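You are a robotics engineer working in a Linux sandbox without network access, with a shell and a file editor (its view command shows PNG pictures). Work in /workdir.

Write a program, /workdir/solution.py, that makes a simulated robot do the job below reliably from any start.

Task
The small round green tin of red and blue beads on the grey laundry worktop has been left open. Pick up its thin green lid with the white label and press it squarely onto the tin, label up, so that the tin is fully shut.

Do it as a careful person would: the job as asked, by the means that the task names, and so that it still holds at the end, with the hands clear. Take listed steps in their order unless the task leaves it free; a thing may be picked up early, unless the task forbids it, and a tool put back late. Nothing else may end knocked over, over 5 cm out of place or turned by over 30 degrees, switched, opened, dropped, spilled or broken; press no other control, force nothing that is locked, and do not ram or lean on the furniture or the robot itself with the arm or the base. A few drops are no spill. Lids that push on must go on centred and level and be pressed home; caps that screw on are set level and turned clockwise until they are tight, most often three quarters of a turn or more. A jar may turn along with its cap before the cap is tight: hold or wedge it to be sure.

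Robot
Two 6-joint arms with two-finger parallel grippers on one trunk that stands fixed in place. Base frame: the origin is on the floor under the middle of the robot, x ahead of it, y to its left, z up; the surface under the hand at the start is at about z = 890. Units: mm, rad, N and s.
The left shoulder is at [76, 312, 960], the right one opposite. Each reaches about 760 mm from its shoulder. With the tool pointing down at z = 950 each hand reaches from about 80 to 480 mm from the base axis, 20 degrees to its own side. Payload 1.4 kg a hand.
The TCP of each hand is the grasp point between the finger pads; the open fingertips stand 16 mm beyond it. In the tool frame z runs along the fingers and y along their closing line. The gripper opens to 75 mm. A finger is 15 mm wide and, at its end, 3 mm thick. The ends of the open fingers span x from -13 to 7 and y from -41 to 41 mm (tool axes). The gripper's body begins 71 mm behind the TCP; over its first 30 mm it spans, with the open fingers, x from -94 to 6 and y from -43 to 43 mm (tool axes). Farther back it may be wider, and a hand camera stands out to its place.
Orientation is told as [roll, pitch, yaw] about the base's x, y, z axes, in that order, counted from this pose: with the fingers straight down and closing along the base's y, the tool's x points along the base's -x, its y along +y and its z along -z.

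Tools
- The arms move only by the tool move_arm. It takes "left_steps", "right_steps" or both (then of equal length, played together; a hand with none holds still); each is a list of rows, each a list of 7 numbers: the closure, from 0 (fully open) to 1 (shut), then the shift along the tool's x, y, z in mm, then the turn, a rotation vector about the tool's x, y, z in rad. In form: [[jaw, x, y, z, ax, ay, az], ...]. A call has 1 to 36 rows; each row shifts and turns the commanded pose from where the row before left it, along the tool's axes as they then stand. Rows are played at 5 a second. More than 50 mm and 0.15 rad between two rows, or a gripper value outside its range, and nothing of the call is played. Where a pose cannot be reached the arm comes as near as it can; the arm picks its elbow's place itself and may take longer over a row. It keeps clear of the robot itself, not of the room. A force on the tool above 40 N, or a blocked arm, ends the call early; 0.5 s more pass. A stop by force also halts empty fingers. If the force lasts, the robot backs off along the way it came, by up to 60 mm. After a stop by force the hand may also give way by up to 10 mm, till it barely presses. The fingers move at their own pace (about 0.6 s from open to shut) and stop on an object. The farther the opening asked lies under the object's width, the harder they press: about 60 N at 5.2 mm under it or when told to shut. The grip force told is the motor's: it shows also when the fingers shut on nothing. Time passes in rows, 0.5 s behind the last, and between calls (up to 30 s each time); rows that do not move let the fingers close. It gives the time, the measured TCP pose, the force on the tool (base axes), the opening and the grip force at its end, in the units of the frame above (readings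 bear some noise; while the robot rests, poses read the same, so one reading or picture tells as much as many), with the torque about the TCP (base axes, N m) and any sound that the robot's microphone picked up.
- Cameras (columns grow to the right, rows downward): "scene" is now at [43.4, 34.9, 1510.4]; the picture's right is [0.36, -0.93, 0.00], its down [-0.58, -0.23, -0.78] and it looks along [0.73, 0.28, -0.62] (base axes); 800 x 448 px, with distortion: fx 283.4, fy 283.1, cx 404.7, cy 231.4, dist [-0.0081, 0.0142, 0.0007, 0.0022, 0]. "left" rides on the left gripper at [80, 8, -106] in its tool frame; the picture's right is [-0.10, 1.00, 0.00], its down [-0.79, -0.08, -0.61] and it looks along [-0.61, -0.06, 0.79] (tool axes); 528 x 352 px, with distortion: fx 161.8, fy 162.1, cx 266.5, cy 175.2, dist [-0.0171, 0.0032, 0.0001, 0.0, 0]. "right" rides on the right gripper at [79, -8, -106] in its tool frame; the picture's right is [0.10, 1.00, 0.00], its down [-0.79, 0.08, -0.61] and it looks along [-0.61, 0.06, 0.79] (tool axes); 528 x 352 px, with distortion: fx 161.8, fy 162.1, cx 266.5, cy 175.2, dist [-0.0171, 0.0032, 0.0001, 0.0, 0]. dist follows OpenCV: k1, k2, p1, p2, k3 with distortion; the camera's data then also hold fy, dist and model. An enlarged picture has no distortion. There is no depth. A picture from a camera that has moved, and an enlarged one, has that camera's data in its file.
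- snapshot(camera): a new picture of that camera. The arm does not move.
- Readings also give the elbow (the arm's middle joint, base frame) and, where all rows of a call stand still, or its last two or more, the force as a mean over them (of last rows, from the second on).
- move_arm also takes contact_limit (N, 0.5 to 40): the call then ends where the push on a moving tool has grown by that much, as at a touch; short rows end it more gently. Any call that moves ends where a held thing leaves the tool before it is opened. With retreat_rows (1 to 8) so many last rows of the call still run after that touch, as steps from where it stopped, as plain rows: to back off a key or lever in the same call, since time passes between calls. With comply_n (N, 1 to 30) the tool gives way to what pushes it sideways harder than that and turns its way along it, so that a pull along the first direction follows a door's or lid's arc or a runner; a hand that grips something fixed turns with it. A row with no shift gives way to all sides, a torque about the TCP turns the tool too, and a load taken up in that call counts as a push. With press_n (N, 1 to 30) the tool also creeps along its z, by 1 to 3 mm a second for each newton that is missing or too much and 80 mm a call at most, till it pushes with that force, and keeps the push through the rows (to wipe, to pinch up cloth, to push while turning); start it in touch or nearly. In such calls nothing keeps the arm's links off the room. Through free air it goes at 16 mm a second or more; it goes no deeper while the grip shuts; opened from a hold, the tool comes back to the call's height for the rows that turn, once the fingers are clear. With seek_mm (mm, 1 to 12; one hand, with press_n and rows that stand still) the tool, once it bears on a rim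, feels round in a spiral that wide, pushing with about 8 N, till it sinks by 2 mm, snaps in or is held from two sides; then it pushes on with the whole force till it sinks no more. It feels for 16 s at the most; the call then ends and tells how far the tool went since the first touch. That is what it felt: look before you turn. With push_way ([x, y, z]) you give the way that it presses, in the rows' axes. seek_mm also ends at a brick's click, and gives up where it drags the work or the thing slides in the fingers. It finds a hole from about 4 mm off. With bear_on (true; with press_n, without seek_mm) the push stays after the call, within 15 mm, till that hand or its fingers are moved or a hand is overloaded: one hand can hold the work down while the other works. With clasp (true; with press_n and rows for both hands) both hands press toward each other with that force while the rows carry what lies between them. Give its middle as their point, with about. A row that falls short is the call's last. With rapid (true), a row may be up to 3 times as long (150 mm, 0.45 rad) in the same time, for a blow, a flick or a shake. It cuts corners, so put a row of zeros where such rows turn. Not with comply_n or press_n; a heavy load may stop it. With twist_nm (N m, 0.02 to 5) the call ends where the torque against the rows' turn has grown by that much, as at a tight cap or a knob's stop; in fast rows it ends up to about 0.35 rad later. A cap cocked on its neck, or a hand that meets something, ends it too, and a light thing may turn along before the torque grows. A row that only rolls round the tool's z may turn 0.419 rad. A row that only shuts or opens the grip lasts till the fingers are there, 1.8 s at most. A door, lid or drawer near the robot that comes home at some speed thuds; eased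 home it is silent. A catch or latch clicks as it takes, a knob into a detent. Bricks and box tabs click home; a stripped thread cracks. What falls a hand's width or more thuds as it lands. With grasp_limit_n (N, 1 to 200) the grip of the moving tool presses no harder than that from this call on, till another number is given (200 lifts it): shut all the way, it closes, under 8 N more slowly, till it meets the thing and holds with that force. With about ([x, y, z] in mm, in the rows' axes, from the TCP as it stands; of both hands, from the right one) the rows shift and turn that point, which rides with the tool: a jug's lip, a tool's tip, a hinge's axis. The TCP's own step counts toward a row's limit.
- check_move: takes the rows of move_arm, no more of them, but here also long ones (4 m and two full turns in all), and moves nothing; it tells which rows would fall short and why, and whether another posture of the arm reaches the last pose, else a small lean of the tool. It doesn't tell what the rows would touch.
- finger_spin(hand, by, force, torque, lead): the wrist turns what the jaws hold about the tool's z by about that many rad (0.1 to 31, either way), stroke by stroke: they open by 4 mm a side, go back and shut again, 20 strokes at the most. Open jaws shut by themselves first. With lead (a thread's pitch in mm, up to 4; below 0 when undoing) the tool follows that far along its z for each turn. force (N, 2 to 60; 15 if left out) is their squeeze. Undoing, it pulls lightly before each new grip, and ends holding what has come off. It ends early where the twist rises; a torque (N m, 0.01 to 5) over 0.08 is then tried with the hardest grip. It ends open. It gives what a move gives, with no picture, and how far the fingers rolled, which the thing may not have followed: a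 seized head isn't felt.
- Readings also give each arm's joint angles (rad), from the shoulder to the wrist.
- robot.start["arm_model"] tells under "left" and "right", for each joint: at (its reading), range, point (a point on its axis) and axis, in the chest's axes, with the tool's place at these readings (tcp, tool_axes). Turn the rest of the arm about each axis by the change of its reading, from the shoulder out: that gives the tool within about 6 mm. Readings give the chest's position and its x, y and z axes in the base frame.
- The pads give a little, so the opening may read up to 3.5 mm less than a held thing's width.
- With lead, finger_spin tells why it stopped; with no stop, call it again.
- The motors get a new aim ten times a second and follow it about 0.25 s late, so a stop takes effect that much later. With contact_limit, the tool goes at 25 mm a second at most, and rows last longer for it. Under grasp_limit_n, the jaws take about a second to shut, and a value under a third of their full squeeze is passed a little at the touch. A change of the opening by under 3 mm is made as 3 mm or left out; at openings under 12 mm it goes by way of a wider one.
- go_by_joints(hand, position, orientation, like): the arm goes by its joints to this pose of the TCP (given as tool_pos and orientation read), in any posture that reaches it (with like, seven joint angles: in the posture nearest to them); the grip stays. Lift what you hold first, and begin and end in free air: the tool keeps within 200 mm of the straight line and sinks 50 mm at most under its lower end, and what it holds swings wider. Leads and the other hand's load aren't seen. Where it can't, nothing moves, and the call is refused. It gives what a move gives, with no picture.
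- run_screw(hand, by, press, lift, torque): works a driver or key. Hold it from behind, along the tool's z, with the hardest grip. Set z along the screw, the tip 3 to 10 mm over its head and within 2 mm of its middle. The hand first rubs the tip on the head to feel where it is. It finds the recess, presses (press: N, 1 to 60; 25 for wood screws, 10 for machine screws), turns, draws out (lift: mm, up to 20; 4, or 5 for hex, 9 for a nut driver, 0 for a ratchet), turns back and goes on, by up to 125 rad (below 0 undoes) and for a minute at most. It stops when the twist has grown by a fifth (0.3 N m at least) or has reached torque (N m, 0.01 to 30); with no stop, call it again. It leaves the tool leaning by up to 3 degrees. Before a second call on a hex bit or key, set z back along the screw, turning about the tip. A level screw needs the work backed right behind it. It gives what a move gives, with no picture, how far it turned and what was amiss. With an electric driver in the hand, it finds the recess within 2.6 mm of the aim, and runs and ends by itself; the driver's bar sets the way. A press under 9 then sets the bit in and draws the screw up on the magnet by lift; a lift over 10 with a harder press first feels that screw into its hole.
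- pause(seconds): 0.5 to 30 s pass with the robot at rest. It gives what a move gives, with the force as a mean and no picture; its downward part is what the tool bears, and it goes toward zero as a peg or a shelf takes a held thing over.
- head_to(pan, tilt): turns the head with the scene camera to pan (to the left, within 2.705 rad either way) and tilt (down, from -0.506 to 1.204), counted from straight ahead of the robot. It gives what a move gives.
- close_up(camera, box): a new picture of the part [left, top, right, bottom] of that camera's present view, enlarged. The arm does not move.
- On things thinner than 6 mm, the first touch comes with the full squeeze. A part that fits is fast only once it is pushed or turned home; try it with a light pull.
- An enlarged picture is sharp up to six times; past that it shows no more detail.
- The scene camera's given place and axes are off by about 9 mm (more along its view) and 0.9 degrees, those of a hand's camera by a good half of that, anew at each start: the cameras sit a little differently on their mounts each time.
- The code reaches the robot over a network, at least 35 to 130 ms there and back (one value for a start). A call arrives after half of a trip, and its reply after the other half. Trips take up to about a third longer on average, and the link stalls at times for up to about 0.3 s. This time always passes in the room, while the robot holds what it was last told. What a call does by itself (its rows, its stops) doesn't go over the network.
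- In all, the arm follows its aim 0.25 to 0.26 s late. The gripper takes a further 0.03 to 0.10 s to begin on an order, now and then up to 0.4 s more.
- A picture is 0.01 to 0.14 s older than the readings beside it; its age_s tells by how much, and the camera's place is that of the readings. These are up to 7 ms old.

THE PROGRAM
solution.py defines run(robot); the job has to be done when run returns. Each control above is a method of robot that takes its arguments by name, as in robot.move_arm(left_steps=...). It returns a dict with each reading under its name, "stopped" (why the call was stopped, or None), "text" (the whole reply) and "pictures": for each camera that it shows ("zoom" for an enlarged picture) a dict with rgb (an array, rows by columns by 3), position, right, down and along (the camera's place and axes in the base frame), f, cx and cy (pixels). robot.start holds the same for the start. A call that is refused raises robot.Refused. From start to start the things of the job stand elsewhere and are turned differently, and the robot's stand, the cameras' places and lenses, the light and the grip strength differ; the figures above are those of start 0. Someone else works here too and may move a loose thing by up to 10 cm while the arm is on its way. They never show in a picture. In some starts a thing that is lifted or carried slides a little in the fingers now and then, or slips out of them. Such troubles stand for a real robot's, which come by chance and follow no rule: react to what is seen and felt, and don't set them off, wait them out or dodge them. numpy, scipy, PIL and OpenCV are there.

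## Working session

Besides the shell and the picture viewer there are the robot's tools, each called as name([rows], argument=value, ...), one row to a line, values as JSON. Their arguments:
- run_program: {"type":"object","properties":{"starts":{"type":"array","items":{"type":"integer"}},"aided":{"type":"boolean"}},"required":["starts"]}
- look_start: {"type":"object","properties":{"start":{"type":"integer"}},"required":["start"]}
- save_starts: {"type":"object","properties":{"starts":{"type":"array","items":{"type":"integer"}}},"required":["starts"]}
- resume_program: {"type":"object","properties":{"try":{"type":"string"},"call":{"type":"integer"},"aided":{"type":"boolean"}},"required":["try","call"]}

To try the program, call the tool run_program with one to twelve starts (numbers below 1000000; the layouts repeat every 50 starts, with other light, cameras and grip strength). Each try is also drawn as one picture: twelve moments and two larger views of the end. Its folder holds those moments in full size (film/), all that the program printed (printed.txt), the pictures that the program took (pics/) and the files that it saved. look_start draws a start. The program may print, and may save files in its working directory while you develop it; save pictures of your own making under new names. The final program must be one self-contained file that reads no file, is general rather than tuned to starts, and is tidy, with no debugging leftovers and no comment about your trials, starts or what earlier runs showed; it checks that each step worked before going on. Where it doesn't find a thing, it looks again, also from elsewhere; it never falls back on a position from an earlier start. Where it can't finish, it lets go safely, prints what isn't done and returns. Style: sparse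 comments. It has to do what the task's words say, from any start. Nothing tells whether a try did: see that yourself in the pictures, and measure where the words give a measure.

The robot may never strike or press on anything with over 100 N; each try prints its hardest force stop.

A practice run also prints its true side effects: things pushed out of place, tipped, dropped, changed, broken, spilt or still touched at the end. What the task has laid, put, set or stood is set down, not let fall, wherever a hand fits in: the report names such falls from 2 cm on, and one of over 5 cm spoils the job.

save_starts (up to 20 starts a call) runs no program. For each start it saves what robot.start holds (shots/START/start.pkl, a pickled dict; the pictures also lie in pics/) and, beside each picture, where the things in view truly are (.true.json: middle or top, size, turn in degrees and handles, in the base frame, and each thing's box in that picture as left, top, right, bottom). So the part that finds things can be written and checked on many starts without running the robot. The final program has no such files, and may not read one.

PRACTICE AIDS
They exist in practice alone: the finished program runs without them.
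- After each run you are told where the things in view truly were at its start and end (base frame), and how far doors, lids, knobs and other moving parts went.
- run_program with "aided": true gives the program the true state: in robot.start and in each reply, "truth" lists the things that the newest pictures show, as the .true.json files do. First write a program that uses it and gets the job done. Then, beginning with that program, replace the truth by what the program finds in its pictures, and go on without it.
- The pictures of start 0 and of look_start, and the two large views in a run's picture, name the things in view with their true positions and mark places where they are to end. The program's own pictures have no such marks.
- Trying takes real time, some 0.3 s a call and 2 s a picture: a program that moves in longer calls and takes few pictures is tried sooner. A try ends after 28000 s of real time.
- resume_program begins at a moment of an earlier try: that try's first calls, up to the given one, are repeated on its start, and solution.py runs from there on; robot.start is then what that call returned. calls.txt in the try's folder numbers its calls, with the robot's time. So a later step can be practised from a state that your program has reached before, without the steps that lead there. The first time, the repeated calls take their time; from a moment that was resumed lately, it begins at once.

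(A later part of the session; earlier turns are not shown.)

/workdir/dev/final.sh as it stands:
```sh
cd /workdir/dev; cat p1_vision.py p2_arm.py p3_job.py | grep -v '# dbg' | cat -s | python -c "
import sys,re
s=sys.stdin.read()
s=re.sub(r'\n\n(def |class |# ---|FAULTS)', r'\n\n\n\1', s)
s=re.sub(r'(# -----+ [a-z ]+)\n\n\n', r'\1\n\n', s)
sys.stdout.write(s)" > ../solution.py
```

```bash
cd /workdir && sed -n 420,800p solution.py
```

```text
        self.readings.update(reply)
        self.snapped |= any(line.startswith("heard") and "snap" in line for line in reply["text"].splitlines())
        return reply

    def picture(self, camera, box=None):
        if box is None:
            return View(self.call("snapshot", camera=camera)["pictures"][camera])
        return View(self.call("close_up", camera=camera, box=box)["pictures"]["zoom"])


def box_around(pixels, room, size):
    """A box of the picture's shape that holds the pixels, enlarged by the factor room."""
    low, high = pixels.min(0), pixels.max(0)
    half = size / 2 * np.clip(room * ((high - low) / size).max(), 1 / 6, 1)
    middle = np.clip((low + high) / 2, half, size - half)
    return [int(round(x)) for x in (*(middle - half), *(middle + half))]


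class Arm:
    """One arm. Its poses are the readings, corrected for the tilt that its camera has seen."""

    def __init__(self, link, side):
        self.link, self.side = link, side
        start = link.robot.start
        model = start["arm_model"][side]
        chest = Pose(np.array(start["chest axes"], float).T, np.array(start["chest position"]))
        self.q0 = np.array(model["at"])[JOINTS]
        self.low, self.high = np.array(model["range"])[JOINTS].T
        self.low[2] = 0.3
        self.points = apply(chest, np.array(model["point"])[JOINTS])
        self.axes = unit(np.array(model["axis"])[JOINTS]) @ chest.R.T
        self.tool0 = chain(chest, Pose(turn(rotvec(np.array(model["tool_axes"]).T)), np.array(model["tcp"])))
        self.tilt = np.eye(3)
        self.jaw = 0.0
        self.aim = self.reading()
        self.lag_up, self.lag_down = SLACK.copy(), -SLACK
        self.wide = View(start["pictures"][side])
        self.mount = self.told_mount = chain(inverse(self.reading()), self.wide.camera)
        self.mounts, self.calibrated = [], False

    def read(self, name):
        return np.array(self.link.readings[f"{self.side}_{name}"])

    def reading(self):
        return Pose(Rotation.from_euler("xyz", self.read("orientation")).as_matrix() @ TOOL_DOWN,
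                    self.read("tool_pos"))

    def pose(self):
        reading = self.reading()
        return Pose(reading.R @ self.tilt, reading.p)

    def as_read(self, pose):
        return Pose(pose.R @ self.tilt.T, pose.p)

    def camera(self):
        return chain(self.pose(), self.mount)

    def bearing(self, point):
        return np.arctan2(*(point - self.points[0])[1::-1])

    def distance(self, point):
        return np.hypot(*(point - self.points[0])[:2])

    def forward(self, q):
        """The tool's pose at these joint angles, and its Jacobian."""
        link, axes, points = Pose(np.eye(3), np.zeros(3)), [], []
        for axis, point, change in zip(self.axes, self.points, q - self.q0):
            axes.append(link.R @ axis)
            points.append(apply(link, point))
            R = turn(axis * change)
            link = chain(link, Pose(R, point - R @ point))
        tool = chain(link, self.tool0)
        return tool, np.c_[np.cross(axes, tool.p - np.array(points)), axes].T

    def solve(self, pose):
        """Joint angles for a pose as read, and how far they miss it."""
        q = self.read("joint angles")[JOINTS]
        weight = np.array([1, 1, 1, 200, 200, 200.0])
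        for _ in range(30):
            tool, J = self.forward(q)
            miss = np.r_[pose.p - tool.p, rotvec(pose.R @ tool.R.T)] * weight
            if np.linalg.norm(miss) < 0.01:
                break
            J = J * weight[:, None]
            step = np.linalg.solve(J.T @ J + 10 * np.eye(6), J.T @ miss)
            q = np.clip(q + step / max(1, abs(step).max() / 0.3), self.low, self.high)
        return q, np.linalg.norm(miss)

    def joints(self):
        return self.solve(self.reading())[0]

    def joints_for(self, pose):
        """Joint angles for the pose, or None where it would take too straight an elbow."""
        q, miss = self.solve(self.as_read(pose))
        return q if miss < 3 and q[2] > STRAIGHTEST else None

    def reaches(self, *poses):
        return all(self.joints_for(pose) is not None for pose in poses)

    def pose_at(self, q):
        pose = self.forward(q)[0]
        return Pose(pose.R @ self.tilt, pose.p)

    def velocities(self, point):
        """How each joint moves a point of the tool."""
        J = self.forward(self.joints())[1]
        return J[:3] + np.cross(J[3:].T, self.pose().R @ point).T

    def play(self, aims, **options):
        """Send commanded poses, one a row."""
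        for first in range(0, len(aims), 36):
            rows = []
            for pose in aims[first:first + 36]:
                step, self.aim = chain(inverse(self.aim), pose), pose
                rows.append([float(x) for x in (self.jaw, *step.p, *rotvec(step.R))])
            try:
                stopped = self.link.call("move_arm", **{f"{self.side}_steps": rows}, **options)["stopped"]
            except Trouble as refusal:
                stopped = refusal
            if stopped:
                self.reset_aim()
                raise Trouble(f"the {self.side} arm did not finish a move ({stopped})")

    def reset_aim(self):
        """Make the command known again, where the arm stands, after the robot has changed it."""
        self.aim = self.reading()
        with suppress(Trouble):
            self.link.call("go_by_joints", hand=self.side, position=self.read("tool_pos").tolist(),
                           orientation=self.read("orientation").tolist(), like=self.read("joint angles").tolist())

    def glide(self, q, speed=20.0, **options):
        """Take the command along a straight line to these joint angles, starting and ending gently."""
        start, aim = self.aim, self.forward(q)[0]
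        shift, spin = aim.p - start.p, rotvec(aim.R @ start.R.T)
        rows = int(np.ceil(1.6 * max(np.linalg.norm(shift) / speed, np.linalg.norm(spin) / 0.1, 0.1)))
        shares = (1 - np.cos(np.pi * np.arange(1, rows + 1) / rows)) / 2
        self.play([Pose(turn(spin * s) @ start.R, start.p + shift * s) for s in shares], **options)

    def rest(self):
        for _ in range(6):
            before = self.read("tool_pos")
            self.link.call("pause", seconds=0.5)
            if np.linalg.norm(self.read("tool_pos") - before) < 0.5:
                return

    def grip(self, jaw, **options):
        self.jaw = jaw
        self.play([self.aim], **options)

    def neutral(self):
        """The command under which no joint pulls either way."""
        return self.joints() + (self.lag_up + self.lag_down) / 2

    def step(self, change, speed=20.0):
        """Move the joints through free air, each led by the lag that its friction has shown."""
        before, start = self.joints(), self.reading()
        lead = np.sign(change) * (self.lag_up - self.lag_down) / 2
        aim = self.neutral() + change + lead
        self.glide(aim, speed)
        if np.linalg.norm(self.reading().p - start.p) > 6:
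            self.rest()
        after = self.joints()
        lag = aim - after
        stuck = (after - before) * np.sign(change) < 0.3 * abs(change)
        for lags, way in ((self.lag_up, 1), (self.lag_down, -1)):
            shown = np.where(stuck, lags + way * 0.2 * SLACK, 0.4 * lags + 0.6 * lag)
            lags[:] = np.where(change * way > 0, np.clip(shown, -4 * SLACK, 4 * SLACK), lags)
        self.lag_up = np.maximum(self.lag_up, self.lag_down + 0.5 * SLACK)

    def go(self, pose, above=0.0, within=5.0, rounds=2, speed=20.0):
        """Go to the pose, or so many mm above it on the shoulder's arc."""
        goal = self.joints_for(pose)
        if goal is None:
            raise Trouble(f"a pose is out of the {self.side} arm's reach")
        goal = goal - SHOULDER * above / self.distance(pose.p)
        for _ in range(rounds):
            gap = chain(inverse(self.reading()), self.forward(goal)[0])
            if np.linalg.norm(gap.p) < within and np.linalg.norm(rotvec(gap.R)) < 0.02:
                return
            change = goal - self.joints()
            self.step(change * (abs(change) > 0.002), speed)

    def lift(self, by):
        """Raise the hand by the shoulder alone."""
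        goal = self.pose().p[2] + by
        for _ in range(3):
            left = goal - self.pose().p[2]
            if left > 0.15 * abs(by) + 3:
                self.step(SHOULDER * left / self.velocities(TIP)[2, 1])

    def hover(self, goal, point, height, travel, tolerance):
        """Whether the shoulder alone would now bring the tool down on the goal; if not, make one move to that end.

        Small moves end at the given height above the goal, long ones go at the travel height.
        """
        target, J = apply(goal, point), self.velocities(point)
        gap = target - apply(self.pose(), point)
        landing = self.pose_at(self.joints() + SHOULDER * gap[2] / J[2, 1])
        miss = np.linalg.norm((target - apply(landing, point))[:2])
        askew = np.linalg.norm(rotvec(landing.R @ goal.R.T))
        if miss < tolerance and askew < 0.035 and 3 < -gap[2] < height + 10:
            return True
        if miss > 25:
            self.lift(gap[2] + travel)
            self.go(goal, travel, rounds=1)
        elif -gap[2] < 3:
            self.lift(gap[2] + height)
        elif miss > 5 or askew > 0.03 or -gap[2] > height + 10:
            self.go(goal, height + 3, within=2, rounds=1)
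        else:
            change = np.linalg.solve(J[:, :3], gap) + SHOULDER[:3] * height / J[2, 1]
            self.step(np.r_[change * (abs(change) > [0.0007, 0.006, 0.0018]), 0, 0, 0])
        return False

    def sink(self, point, depth):
        """Lower the point by the shoulder alone; friction keeps the other joints where they are."""
        command = self.neutral() + SHOULDER * ((self.lag_up - self.lag_down) / 2 - depth / self.velocities(point)[2, 1])
        self.glide(command, 8)
        return command

    def press(self, point):
        """Press the point down in strokes, each harder than the last, till something snaps.

        The joints are soft, so the command has to run far ahead in each of them for the hand to keep its pose.
        Where the wrist would give too much, the push leans a little along the fingers.
        """
        rise = (1 - np.cos(np.linspace(0, np.pi, 15)[1:])) / 2
        outward = unit(self.pose().R[:, 2] * [1, 1, 0])
        neutral, J = self.neutral(), self.velocities(point) / 1000 / STIFFNESS
        for newtons in STROKES:
            leads = [newtons * (lean * outward - UP) @ J for lean in (0, 0.05, 0.1, 0.15)]
            lead = next((lead for lead in leads if abs(lead).max() < 0.33), leads[-1])
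            with suppress(Trouble):
                self.play([self.forward(neutral + s * lead)[0] for s in np.r_[rise, [1] * 4, rise[::-1], 0, 0]])
            if self.link.snapped:
                break
        return self.link.snapped

    def calibrate(self):
        """Measure where the camera really sits, till two pictures agree."""
        tips = self.wide.project(apply(inverse(self.mount), OPEN_TIPS)) + [0, 8]
        view = self.link.picture(self.side, box_around(tips, 1.6 if self.mounts else 2.1, self.wide.size))
        mount = mount_from_tips(view, self.told_mount)
        if mount:
            self.mount = mount
            self.calibrated = any(np.linalg.norm(mount.p - earlier) < 1.2 for earlier in self.mounts)
            self.mounts.append(mount.p)

    def view_of(self, room=1.35, **things):
        """A close-up of the lid, the tin or both, as they are expected to lie."""
        points = np.vstack([apply(chain(inverse(self.camera()), pose), BODIES[kind]) for kind, pose in things.items()])
        points[:, 2] = np.maximum(points[:, 2], 20)
        return self.link.picture(self.side, box_around(self.wide.project(points), room, self.wide.size))

    def measure(self, view, kind, near=None, cover=None):
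        camera = self.camera()
        near, cover = (pose and chain(inverse(camera), pose) for pose in (near, cover))
        seen = find(view, kind, near.R[:, 2] if near else camera.R.T @ UP, near, cover)
        return seen and chain(camera, seen)

    def look(self, kind, near, cover=None):
        return self.measure(self.view_of(1.6, **{kind: near}), kind, near, cover)

    def search(self, kind, cover=None):
        """Find the lid or the tin anywhere in the hand camera's view."""
        for outline in OUTLINES[kind](self.link.picture(self.side))[:3]:
            box = box_around(outline, 3.0 if kind == "lid" else 2.4, self.wide.size)
            seen = self.measure(self.link.picture(self.side, box), kind, None, cover)
            if seen:
                return seen
        return None

    def level_by(self, thing):
        """Correct the tool's tilt so that the thing lies level; returns the thing's corrected pose."""
        before = self.pose()
        tilt = self.reading().R.T @ aligning(thing.R[:, 2], UP) @ before.R
        if np.linalg.norm(rotvec(tilt)) < 0.16:
            self.tilt = tilt
        return chain(self.pose(), chain(inverse(before), thing))


# ---------------------------------------------------------------- the job

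GRIP_N = 35
CARRY = 36.0
HEAD_POSES = ((0.0, 0.85), (0.5, 0.8), (-0.5, 0.8), (0.0, 0.55))
VIEWPOINTS = ((90, 0, 85), (70, 25, 70), (120, -40, 70), (100, 60, 110), (150, 0, 130))


def pitches(first, last, step=1):
    return np.radians(np.arange(first, last + 0.1, step))


def apart(a, b):
    return np.hypot(*(a - b)[:2])


def leans(lid):
    return angle(lid.R[:, 2], UP) > 0.18


def beneath(lid):
    """Where the tin is if the lid sits on it."""
    return Pose(lid.R, lid.p - (LID_H + 0.5) * lid.R[:, 2])


def seated(lid, tin, eye):
    """Whether the lid sits squarely on the tin. Depth is the least certain, so it counts least."""
    miss, ray = tin.p - beneath(lid).p, unit(tin.p - eye)
    return (abs(miss @ ray) < 6 and np.linalg.norm(np.cross(miss, ray)) < 1.8
            and angle(lid.R[:, 2], tin.R[:, 2]) < 0.07)


def least_pitch(arm, point, yaw, most=52):
    """The steepest hand that reaches the point with its elbow still bent, or None."""
    for pitch in pitches(28, most):
        q = arm.joints_for(tips_at(point, pitch, yaw))
        if q is not None and q[2] > np.interp(pitch, [0.6, 0.85, 0.91], [0.78, 0.66, 0.6]):
            return pitch
    return None


def crowding(lid, tin, pitch, yaw):
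    """By how much the tin stands in the way of the fingers, or of the camera and its view."""
    ahead, aside, _ = turn(-UP * yaw) @ (tin.p - lid.p)
    if np.hypot(ahead, aside) < LID_R:
        return 0.0
    fingers = np.hypot(ahead - np.clip(ahead, -25, 12), abs(aside) - 38) - TIN_R
    behind = np.hypot(ahead - np.clip(ahead, -150 if pitch > 0.63 else -80, -60), aside) - TIN_R
    return 3 * max(0, 16 - fingers) + (2 if pitch > 0.63 else 0.4) * max(0, 36 - behind)


def plan(arm, lid, tin):
    """Cost, pitch and yaw of the arm's best grasp of the lid. The same pitch has to reach the tin."""
    at_tin = least_pitch(arm, tin.p, arm.bearing(tin.p), 55)
    options = [(1000 + arm.distance(lid.p), None, None)]
    for swing in np.radians(np.arange(-40, 41, 10)):
        yaw = arm.bearing(lid.p) + swing
        at_lid = least_pitch(arm, lid.p, yaw)
        if at_lid is not None:
            pitch = max(at_lid, at_tin or 0.6)
            cost = 100 * pitch + 20 * abs(swing) + crowding(lid, tin, pitch, yaw) + 200 * (at_tin is None)
            options.append((cost + 0.02 * arm.distance(tin.p), min(pitch, max(at_lid, 0.84)), yaw))
    return min(options, key=lambda option: option[0])


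class Job:
    """The steps of the job. held is the lid's pose in the tool's frame; drawn is how far the tin has been slid."""

    def __init__(self, robot):
        self.link = Link(robot)
        self.arms = [Arm(self.link, side) for side in ("left", "right")]
        self.arm = None
        self.scene = None
        self.tin = None
        self.origin = None
        self.held = None
        self.drawn = np.zeros(3)
        self.stiff = self.fumbled = self.shut = False

    def spot_from_head(self, kinds):
        """Rough places of the things, from the scene camera."""
        found = {}
        for pan, tilt in HEAD_POSES:
            self.link.call("head_to", pan=pan, tilt=tilt)
            view = self.link.picture("scene")
            if (pan, tilt) == HEAD_POSES[0]:
                self.scene = view
            for kind in set(kinds) - set(found):
                top = TABLE_Z + (LID_H if kind == "lid" else TIN_H)
                for outline in OUTLINES[kind](view)[:4]:
                    point = view.at_height(view.ray((outline.min(0) + outline.max(0)) / 2), top)
                    if min(arm.distance(point) for arm in self.arms) > 800:
                        continue
                    zoom = self.link.picture("scene", box_around(outline, 3.0, view.size))
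                    seen = find(zoom, kind, zoom.camera.R.T @ UP)
                    if seen:
                        R = zoom.camera.R @ seen.R
                        found[kind] = Pose(R, zoom.at_height(seen.p, top + LID_R * np.hypot(*R[:2, 2])))
                    elif len(OUTLINES[kind](zoom)) == 1:
                        found[kind] = Pose(np.eye(3), point)
```

```bash
cd /workdir && sed -n 800,1180p solution.py
```

```text
                        found[kind] = Pose(np.eye(3), point)
                    if kind in found:
                        break
            if len(found) == len(kinds):
                break
        return [found.get(kind) for kind in kinds]

    def survey(self):
        """Rough places of the lid and the tin; a tin that doesn't show may be under the lid."""
        lid, tin = self.spot_from_head(("lid", "tin"))
        for arm in self.arms:
            if not (lid and tin):
                self.park(arm)
                lid, tin = lid or arm.search("lid"), tin or arm.search("tin")
        if not (lid and tin):
            again = self.spot_from_head(("lid", "tin"))
            lid, tin = lid or again[0], tin or again[1]
        if not lid:
            raise Trouble("the lid, label up, is nowhere to be seen")
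        return lid, tin or beneath(lid)

    def nearest_arm(self):
        return min(self.arms, key=lambda arm: arm.distance(self.tin.p))

    def rise(self, arm):
        arm.lift(TABLE_Z + 100 - arm.pose().p[2])

    def park(self, arm):
        self.rise(arm)
        yaw = 0.1 if arm.side == "left" else -0.1
        point = arm.points[0] + 300 * heading(yaw)
        arm.go(tips_at(np.r_[point[:2], TABLE_Z + 150], 0.3, yaw), within=30, speed=35)

    def inspect(self, lid, tin):
        """Measure both things with the hand's camera, and the camera by the fingertips."""
        arm = self.arm
        self.rise(arm)
        yaw, seen = arm.bearing(lid.p), None
        for k, (back, aside, height) in enumerate(VIEWPOINTS):
            back += max(0, arm.distance(lid.p) - 530)
            point = lid.p + turn(UP * yaw) @ [-back, aside, height]
            pitch = next((pitch for pitch in pitches(14, 30, 4) if arm.reaches(tips_at(point, pitch, yaw))), 0.6)
            arm.go(tips_at(point, pitch, yaw), within=15, rounds=1, speed=35)
            if not arm.calibrated:
                arm.calibrate()
            if arm.calibrated or k >= 3:
                seen = arm.search("lid")
                if seen:
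                    seen = arm.level_by(seen)
                    self.tin = arm.search("tin", seen) or arm.look("tin", beneath(seen), seen)
                    if self.tin:
                        return seen
                elif leans(lid):
                    # A lid that slopes away hides its label from the low camera, but it rests on the tin.
                    self.tin = arm.search("tin")
                    if self.tin and apart(self.tin.p, tin.p) < 40:
                        return Pose(lid.R, lid.p + self.tin.p - tin.p)
        if not seen:
            raise Trouble("the hand's camera doesn't find the lid")
        self.tin = self.spot_from_head(("tin",))[0] or beneath(seen)
        return seen

    def reach_for(self, lid):
        """Bring the open fingertips just above the lid's sides."""
        arm = self.arm
        planned = None
        for k in range(18):
            if planned is None:
                _, pitch, yaw = plan(arm, lid, self.tin)
                if pitch is None:
                    raise Trouble(f"the lid is out of the {arm.side} arm's reach")
                planned = lid.p
                arm.go(tips_at(lid.p - 10 * heading(yaw), pitch - 0.04, yaw), CARRY + 4, speed=25)
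            lid = arm.look("lid", lid) or arm.search("lid")
            if not lid:
                raise Trouble("the lid went out of sight")
            lid = arm.level_by(lid)
            if apart(lid.p, planned) > 25:
                arm.lift(lid.p[2] + CARRY - apply(arm.pose(), TIP)[2])
                self.tin, planned = arm.search("tin") or self.tin, None
                continue
            goal = tips_at(lid.p - (LID_H - 0.5) * UP, pitch, yaw)
            if arm.hover(goal, TIP, 15, CARRY + 4, 1.5 + 0.1 * k):
                return lid
        raise Trouble("the fingers could not be lined up with the lid")

    def pick(self, lid):
        arm = self.arm
        lid = self.reach_for(lid)
        arm.grip(0.11)
        depth = (lid.p - apply(arm.pose(), TIP))[2]
        command = arm.sink(TIP, 2 - depth)
        for _ in range(7):
            expected, lid = lid, arm.look("lid", lid)
            if not lid or apart(lid.p, expected.p) > 8:
                raise Trouble("the lid is not between the fingers")
            before, depth = depth, (lid.p - apply(arm.pose(), TIP)) @ lid.R[:, 2]
            if depth > LID_H - 0.5 or LID_H - 2.2 < depth < before + 0.2:
                break
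            command = command + 0.006 * SHOULDER
            arm.glide(command, 8)
        self.origin = lid.p
        self.held = chain(inverse(arm.pose()), lid)
        arm.grip(1.0, grasp_limit_n=GRIP_N)
        self.check_hold()
        self.lift_to_carry()
        self.check_hold()

    def slide_tin(self, kind, top, shift):
        """Take the tin by its wall, or by the lid once that is on, and slide it over the worktop."""
        arm = self.arm
        for k in range(8):
            yaw = arm.bearing(top.p)
            grasps = (tips_at(top.p - 4 * UP - short * heading(yaw), pitch, yaw)
                      for short in (0, 3) for pitch in pitches(36, 56, 2))
            goal = next((grasp for grasp in grasps if arm.reaches(grasp, Pose(grasp.R, grasp.p + shift))), None)
            if not goal:
                raise Trouble("the tin is out of reach")
            gap = apply(goal, TIP) - apply(arm.pose(), TIP)
            if k > 1 and np.linalg.norm(gap[:2]) < 4:
                break
            arm.go(goal, 20 if k else CARRY, within=2, rounds=1)
            top = arm.look(kind, top) or arm.search(kind)
            if not top:
                raise Trouble("the tin went out of sight")
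            top = arm.level_by(top)
        else:
            raise Trouble("the fingers could not be lined up with the tin")
        arm.sink(TIP, -gap[2])
        try:
            arm.grip(1.0, grasp_limit_n=15)
            start = arm.pose()
            if abs(arm.read("grip_width") - 2 * TIN_R) > 8:
                raise Trouble("the tin is not in the fingers")
            with suppress(Trouble):
                arm.go(Pose(start.R, start.p + shift), rounds=1, speed=8)
            went = arm.pose().p - start.p
            self.drawn += went * [1, 1, 0]
            arm.sink(TIP, went[2] + 2)
        finally:
            self.let_go()

    def shove_lid(self, lid):
        """Push the lid past the tin with shut fingers, to where it lies flat and free."""
        arm = self.arm
        origin = np.r_[lid.p[:2], self.tin.p[2] - TIN_H]
        yaw, away = arm.bearing(origin), unit((origin - self.tin.p) * [1, 1, 0])
        cost = self.spot_cost(origin)
        for way in sorted((turn(UP * swing) @ away for swing in (1.4, -1.4)), key=lambda way: cost(origin + 60 * way)):
            ends = origin + np.outer([-58, 28], way)
            pitch = least_pitch(arm, max(ends, key=arm.distance), yaw)
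            if pitch is not None:
                break
        else:
            raise Trouble("the lid is out of reach")
        arm.go(tips_at(ends[0], pitch - 0.04, yaw), CARRY + 10)
        tin = arm.look("tin", self.tin, lid) or arm.search("tin")
        if tin and apart(tin.p, self.tin.p) < 25:
            ends += arm.level_by(tin).p - self.tin.p
        arm.grip(0.9)
        arm.go(tips_at(ends[0], pitch, yaw), 25, within=3)
        command = arm.sink(TIP, apply(arm.pose(), TIP)[2] - ends[0][2] + 8)
        start, end = (arm.solve(arm.as_read(tips_at(point, pitch, yaw)))[0] for point in ends)
        arm.glide(command + end - start, 8)
        arm.lift(30)

    def holding(self):
        return self.arm.jaw == 1 and abs(self.arm.read("grip_width") - 2 * LID_R) < 12

    def check_hold(self, view=None):
        """Measure how the lid sits in the fingers."""
        arm = self.arm
        if not self.holding():
            raise Trouble("the lid is not in the fingers")
        near = self.held_lid()
        lid = (view and arm.measure(view, "lid", near)) or arm.look("lid", near)
        if not lid:
            raise Trouble("the held lid can't be seen")
        self.held = chain(inverse(arm.pose()), lid)
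        tip = apply(inverse(self.held), TIP)
        if np.linalg.norm(tip[:2]) > 11 or tip[2] > -2.2:
            raise Trouble("the lid sits badly in the fingers")
        return lid

    def held_lid(self):
        return chain(self.arm.pose(), self.held)

    def lid_at(self, point):
        """The tool's pose that holds the lid's top at the point: level, or nearly so at the end of the reach."""
        normal, yaw = self.held.R[:, 2], self.arm.bearing(point)
        flat = leaning(np.arctan2(-normal[0], -normal[2]), yaw)
        flat = aligning(flat @ normal, UP) @ flat
        for lean in pitches(0, 7, 0.5):
            R = turn(np.cross(heading(yaw), UP) * lean) @ flat
            pose = Pose(R, point - R @ self.held.p)
            q = self.arm.joints_for(pose)
            if q is not None and q[2] > STRAIGHTEST + 0.05:
                break
        return pose

    def lift_to_carry(self):
        """Raise the lid above the tin and whatever else stands about, and no higher."""
        self.arm.lift(self.tin.p[2] - TIN_H + CARRY + LID_H - self.held_lid().p[2])

    def carry_to(self, point, **options):
        self.lift_to_carry()
        self.arm.go(self.lid_at(np.r_[point[:2], self.tin.p[2] + LID_H]), CARRY - TIN_H, **options)

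    def see_both(self):
        """Measure the held lid and the tin below it; a tin that has been moved is sought anew."""
        arm = self.arm
        for away in (None, (0, 0), (-50, 50), (-50, -50)):
            if away:
                self.carry_to(self.tin.p + turn(UP * arm.bearing(self.tin.p)) @ (*away, 0))
            view = arm.view_of(lid=self.held_lid(), tin=self.tin)
            lid = self.check_hold(view)
            tin = (arm.measure(view, "tin", self.tin, lid) or arm.measure(view, "tin", beneath(lid), lid)
                   or arm.search("tin", lid))
            if tin:
                return arm.level_by(tin)
        raise Trouble("the tin went out of sight")

    def align(self, ahead):
        """Bring the lid just above the tin, so that it will come down centred, unless it is on it already."""
        arm = self.arm
        for k in range(24):
            tin = self.see_both()
            if self.link.snapped or np.linalg.norm(tin.p - beneath(self.held_lid()).p) < 3.5:
                return
            self.tin = tin
            goal = self.lid_at(tin.p + (LID_H + 2) * UP + ahead * heading(arm.bearing(tin.p)))
            if arm.hover(goal, self.held.p, 15, CARRY - TIN_H - 2, 1.0 + 0.07 * k):
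                return
        raise Trouble("the lid could not be lined up with the tin")

    def sits_on_tin(self, lid):
        tin = self.arm.look("tin", beneath(lid), lid)
        return bool(tin) and seated(lid, tin, self.arm.camera().p)

    def check_shut(self, lid):
        self.shut = bool(lid) and self.sits_on_tin(lid)
        if not self.shut:
            raise Trouble("the lid is not seen to sit squarely on the tin")
        return lid

    def lower_onto(self, z):
        self.arm.sink(self.held.p, self.held_lid().p[2] - LID_H - z + 2)
        self.arm.rest()

    def let_go(self):
        self.arm.grip(0.0)
        self.held = None
        self.arm.lift(22)

    def put_on(self):
        """Set the lid on the tin, press it till it snaps home and let go. Returns the lid's pose."""
        arm = self.arm
        self.carry_to(self.tin.p)
        for k, ahead in enumerate((0, 0, 0, -1.5, 1.5)):
            self.align(ahead)
            self.lower_onto(self.tin.p[2])
            lid = self.check_hold()
            tin = arm.look("tin", beneath(lid), lid)
            centred = bool(tin) and apart(tin.p, lid.p) < 3
            if (centred or k > 0 or self.link.snapped) and arm.press(self.held.p):
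                lid = self.held_lid()
                self.let_go()
                return self.check_shut(arm.look("lid", lid))
            arm.lift(15)
        self.stiff = True
        raise Trouble("the lid did not snap home")

    def spot_cost(self, origin):
        """Rates spots for the lid: bare ones are best, close to the hand that is nearest the tin."""
        taker, scene = self.nearest_arm(), self.scene

        def patch(point, radius):
            return filled(scene, scene.project(apply(inverse(scene.camera), point + ring(radius, 0))))

        edges = np.hypot(*np.gradient(cv2.GaussianBlur(np.log(scene.light + 0.1), (0, 0), 1.0)))
        edges[patch(origin, 65) | patch(self.tin.p, 65)] = 0
        return lambda spot: (max(taker.distance(spot), 560) + 0.2 * apart(spot, origin)
                             + 4 * max(0, 120 - apart(spot, self.tin.p))
                             + 3000 * edges[patch(spot, 60)].max(initial=0.04))

    def set_down(self):
        """Lay the lid back on the worktop or, if it clings to the tin, leave it there."""
        table = self.tin.p[2] - TIN_H
        if self.held_lid().p[2] > table + LID_H + 8:
            self.lift_to_carry()
            if self.link.snapped or self.sits_on_tin(self.held_lid()):
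                self.lower_onto(self.tin.p[2])
            else:
                spots = [self.origin + (x, y, 0) for x in range(-90, 1, 30) for y in range(-120, 121, 30)]
                spots = [spot for spot in spots if self.arm.reaches(self.lid_at(spot + TIN_H * UP))]
                spot = min(spots, key=self.spot_cost(self.origin), default=self.origin)
                with suppress(Trouble):
                    self.carry_to(spot)
                    self.arm.go(self.lid_at(np.r_[spot[:2], table + LID_H]), 12, within=4)
                self.lower_onto(table - 5)
        self.let_go()

    def clear(self):
        """Put down what the hand holds and take it out of the way."""
        for _ in range(3):
            try:
                if self.held and self.holding():
                    self.set_down()
                if self.arm:
                    self.rise(self.arm)
                    self.arm.grip(0.0)
                    self.park(self.arm)
                self.arm = self.held = None
                return
            except FAULTS as trouble:
                print(f"While clearing away: {trouble}.")

    def draw_tin(self, lid):
        """Slide the tin nearer, where the hand can stand steeper over it and press harder."""
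        if self.arm is not self.nearest_arm():
            self.park(self.arm)
            self.arm = self.nearest_arm()
            self.inspect(lid, self.tin)
        way = max(30, self.arm.distance(self.tin.p) - 630) * heading(self.arm.bearing(self.tin.p))
        self.slide_tin("tin", self.tin, -way)
        self.stiff = False

    def displaced(self):
        return np.linalg.norm(self.drawn) > 12

    def make_ready(self, lid):
        """Draw a far tin nearer, or free a lid that lies too close to it; true if there was no need."""
        far = self.nearest_arm().distance(self.tin.p) > (560 if self.stiff else 660)
        if far and not (leans(lid) or self.displaced() or self.link.snapped):
            self.draw_tin(lid)
        elif leans(lid) or LID_R < apart(lid.p, self.tin.p) < (90 if self.fumbled else 66):
            self.fumbled = False
            self.shove_lid(lid)
        else:
            return True
        return False

    def attempt(self):
        """One go at the job; true if the tin is then shut and in its place."""
        lid, tin = self.survey()
        self.arm = min(self.arms, key=lambda arm: plan(arm, lid, tin)[0])
        lid = self.inspect(lid, tin)
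        self.shut = self.link.snapped and self.sits_on_tin(lid)
        if not self.shut:
            if not self.make_ready(lid):
                return False
            self.fumbled = True
            self.pick(lid)
            self.fumbled = False
            lid = self.put_on()
        if self.displaced():
            self.slide_tin("lid", lid, -self.drawn)
            self.check_shut(self.arm.search("lid"))
        return not self.displaced()


def run(robot):
    job = Job(robot)
    for _ in range(10):
        try:
            done = job.attempt()
        except FAULTS as trouble:
            done = False
            print(f"Starting over: {trouble}.")
        job.clear()
        if done:
            print("The lid has snapped home and the tin is shut.")
            return
    if job.shut:
        print("Not done: the tin is shut, but could not be slid back to its place.")
    else:
        print("Not done: the lid could not be pressed home on the tin.")
```

```bash
cd /workdir/dev && sed -i 's/|FAULTS)/|FAULTS|BODIES =|OUTLINES =)/' final.sh && sh final.sh && cd /workdir && python -m py_compile solution.py && grep -n -B3 -E '^(BODIES|OUTLINES) =' solution.py && md5sum solution.py && cp solution.py dev/final_v1.py
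```

```text
66-    return np.vstack([ring(radius - bevel, 0), ring(radius, -bevel), ring(radius, bevel - height)])
67-
68-
69:BODIES = {"lid": bevelled(LID_R, LID_H, 1.25), "tin": bevelled(TIN_R, TIN_H, 1.45)}
--
193-    return found
194-
195-
196:OUTLINES = {"lid": label_outlines, "tin": bead_outlines}
4b6902c3a1db803595fd0a62d896c085  solution.py
```

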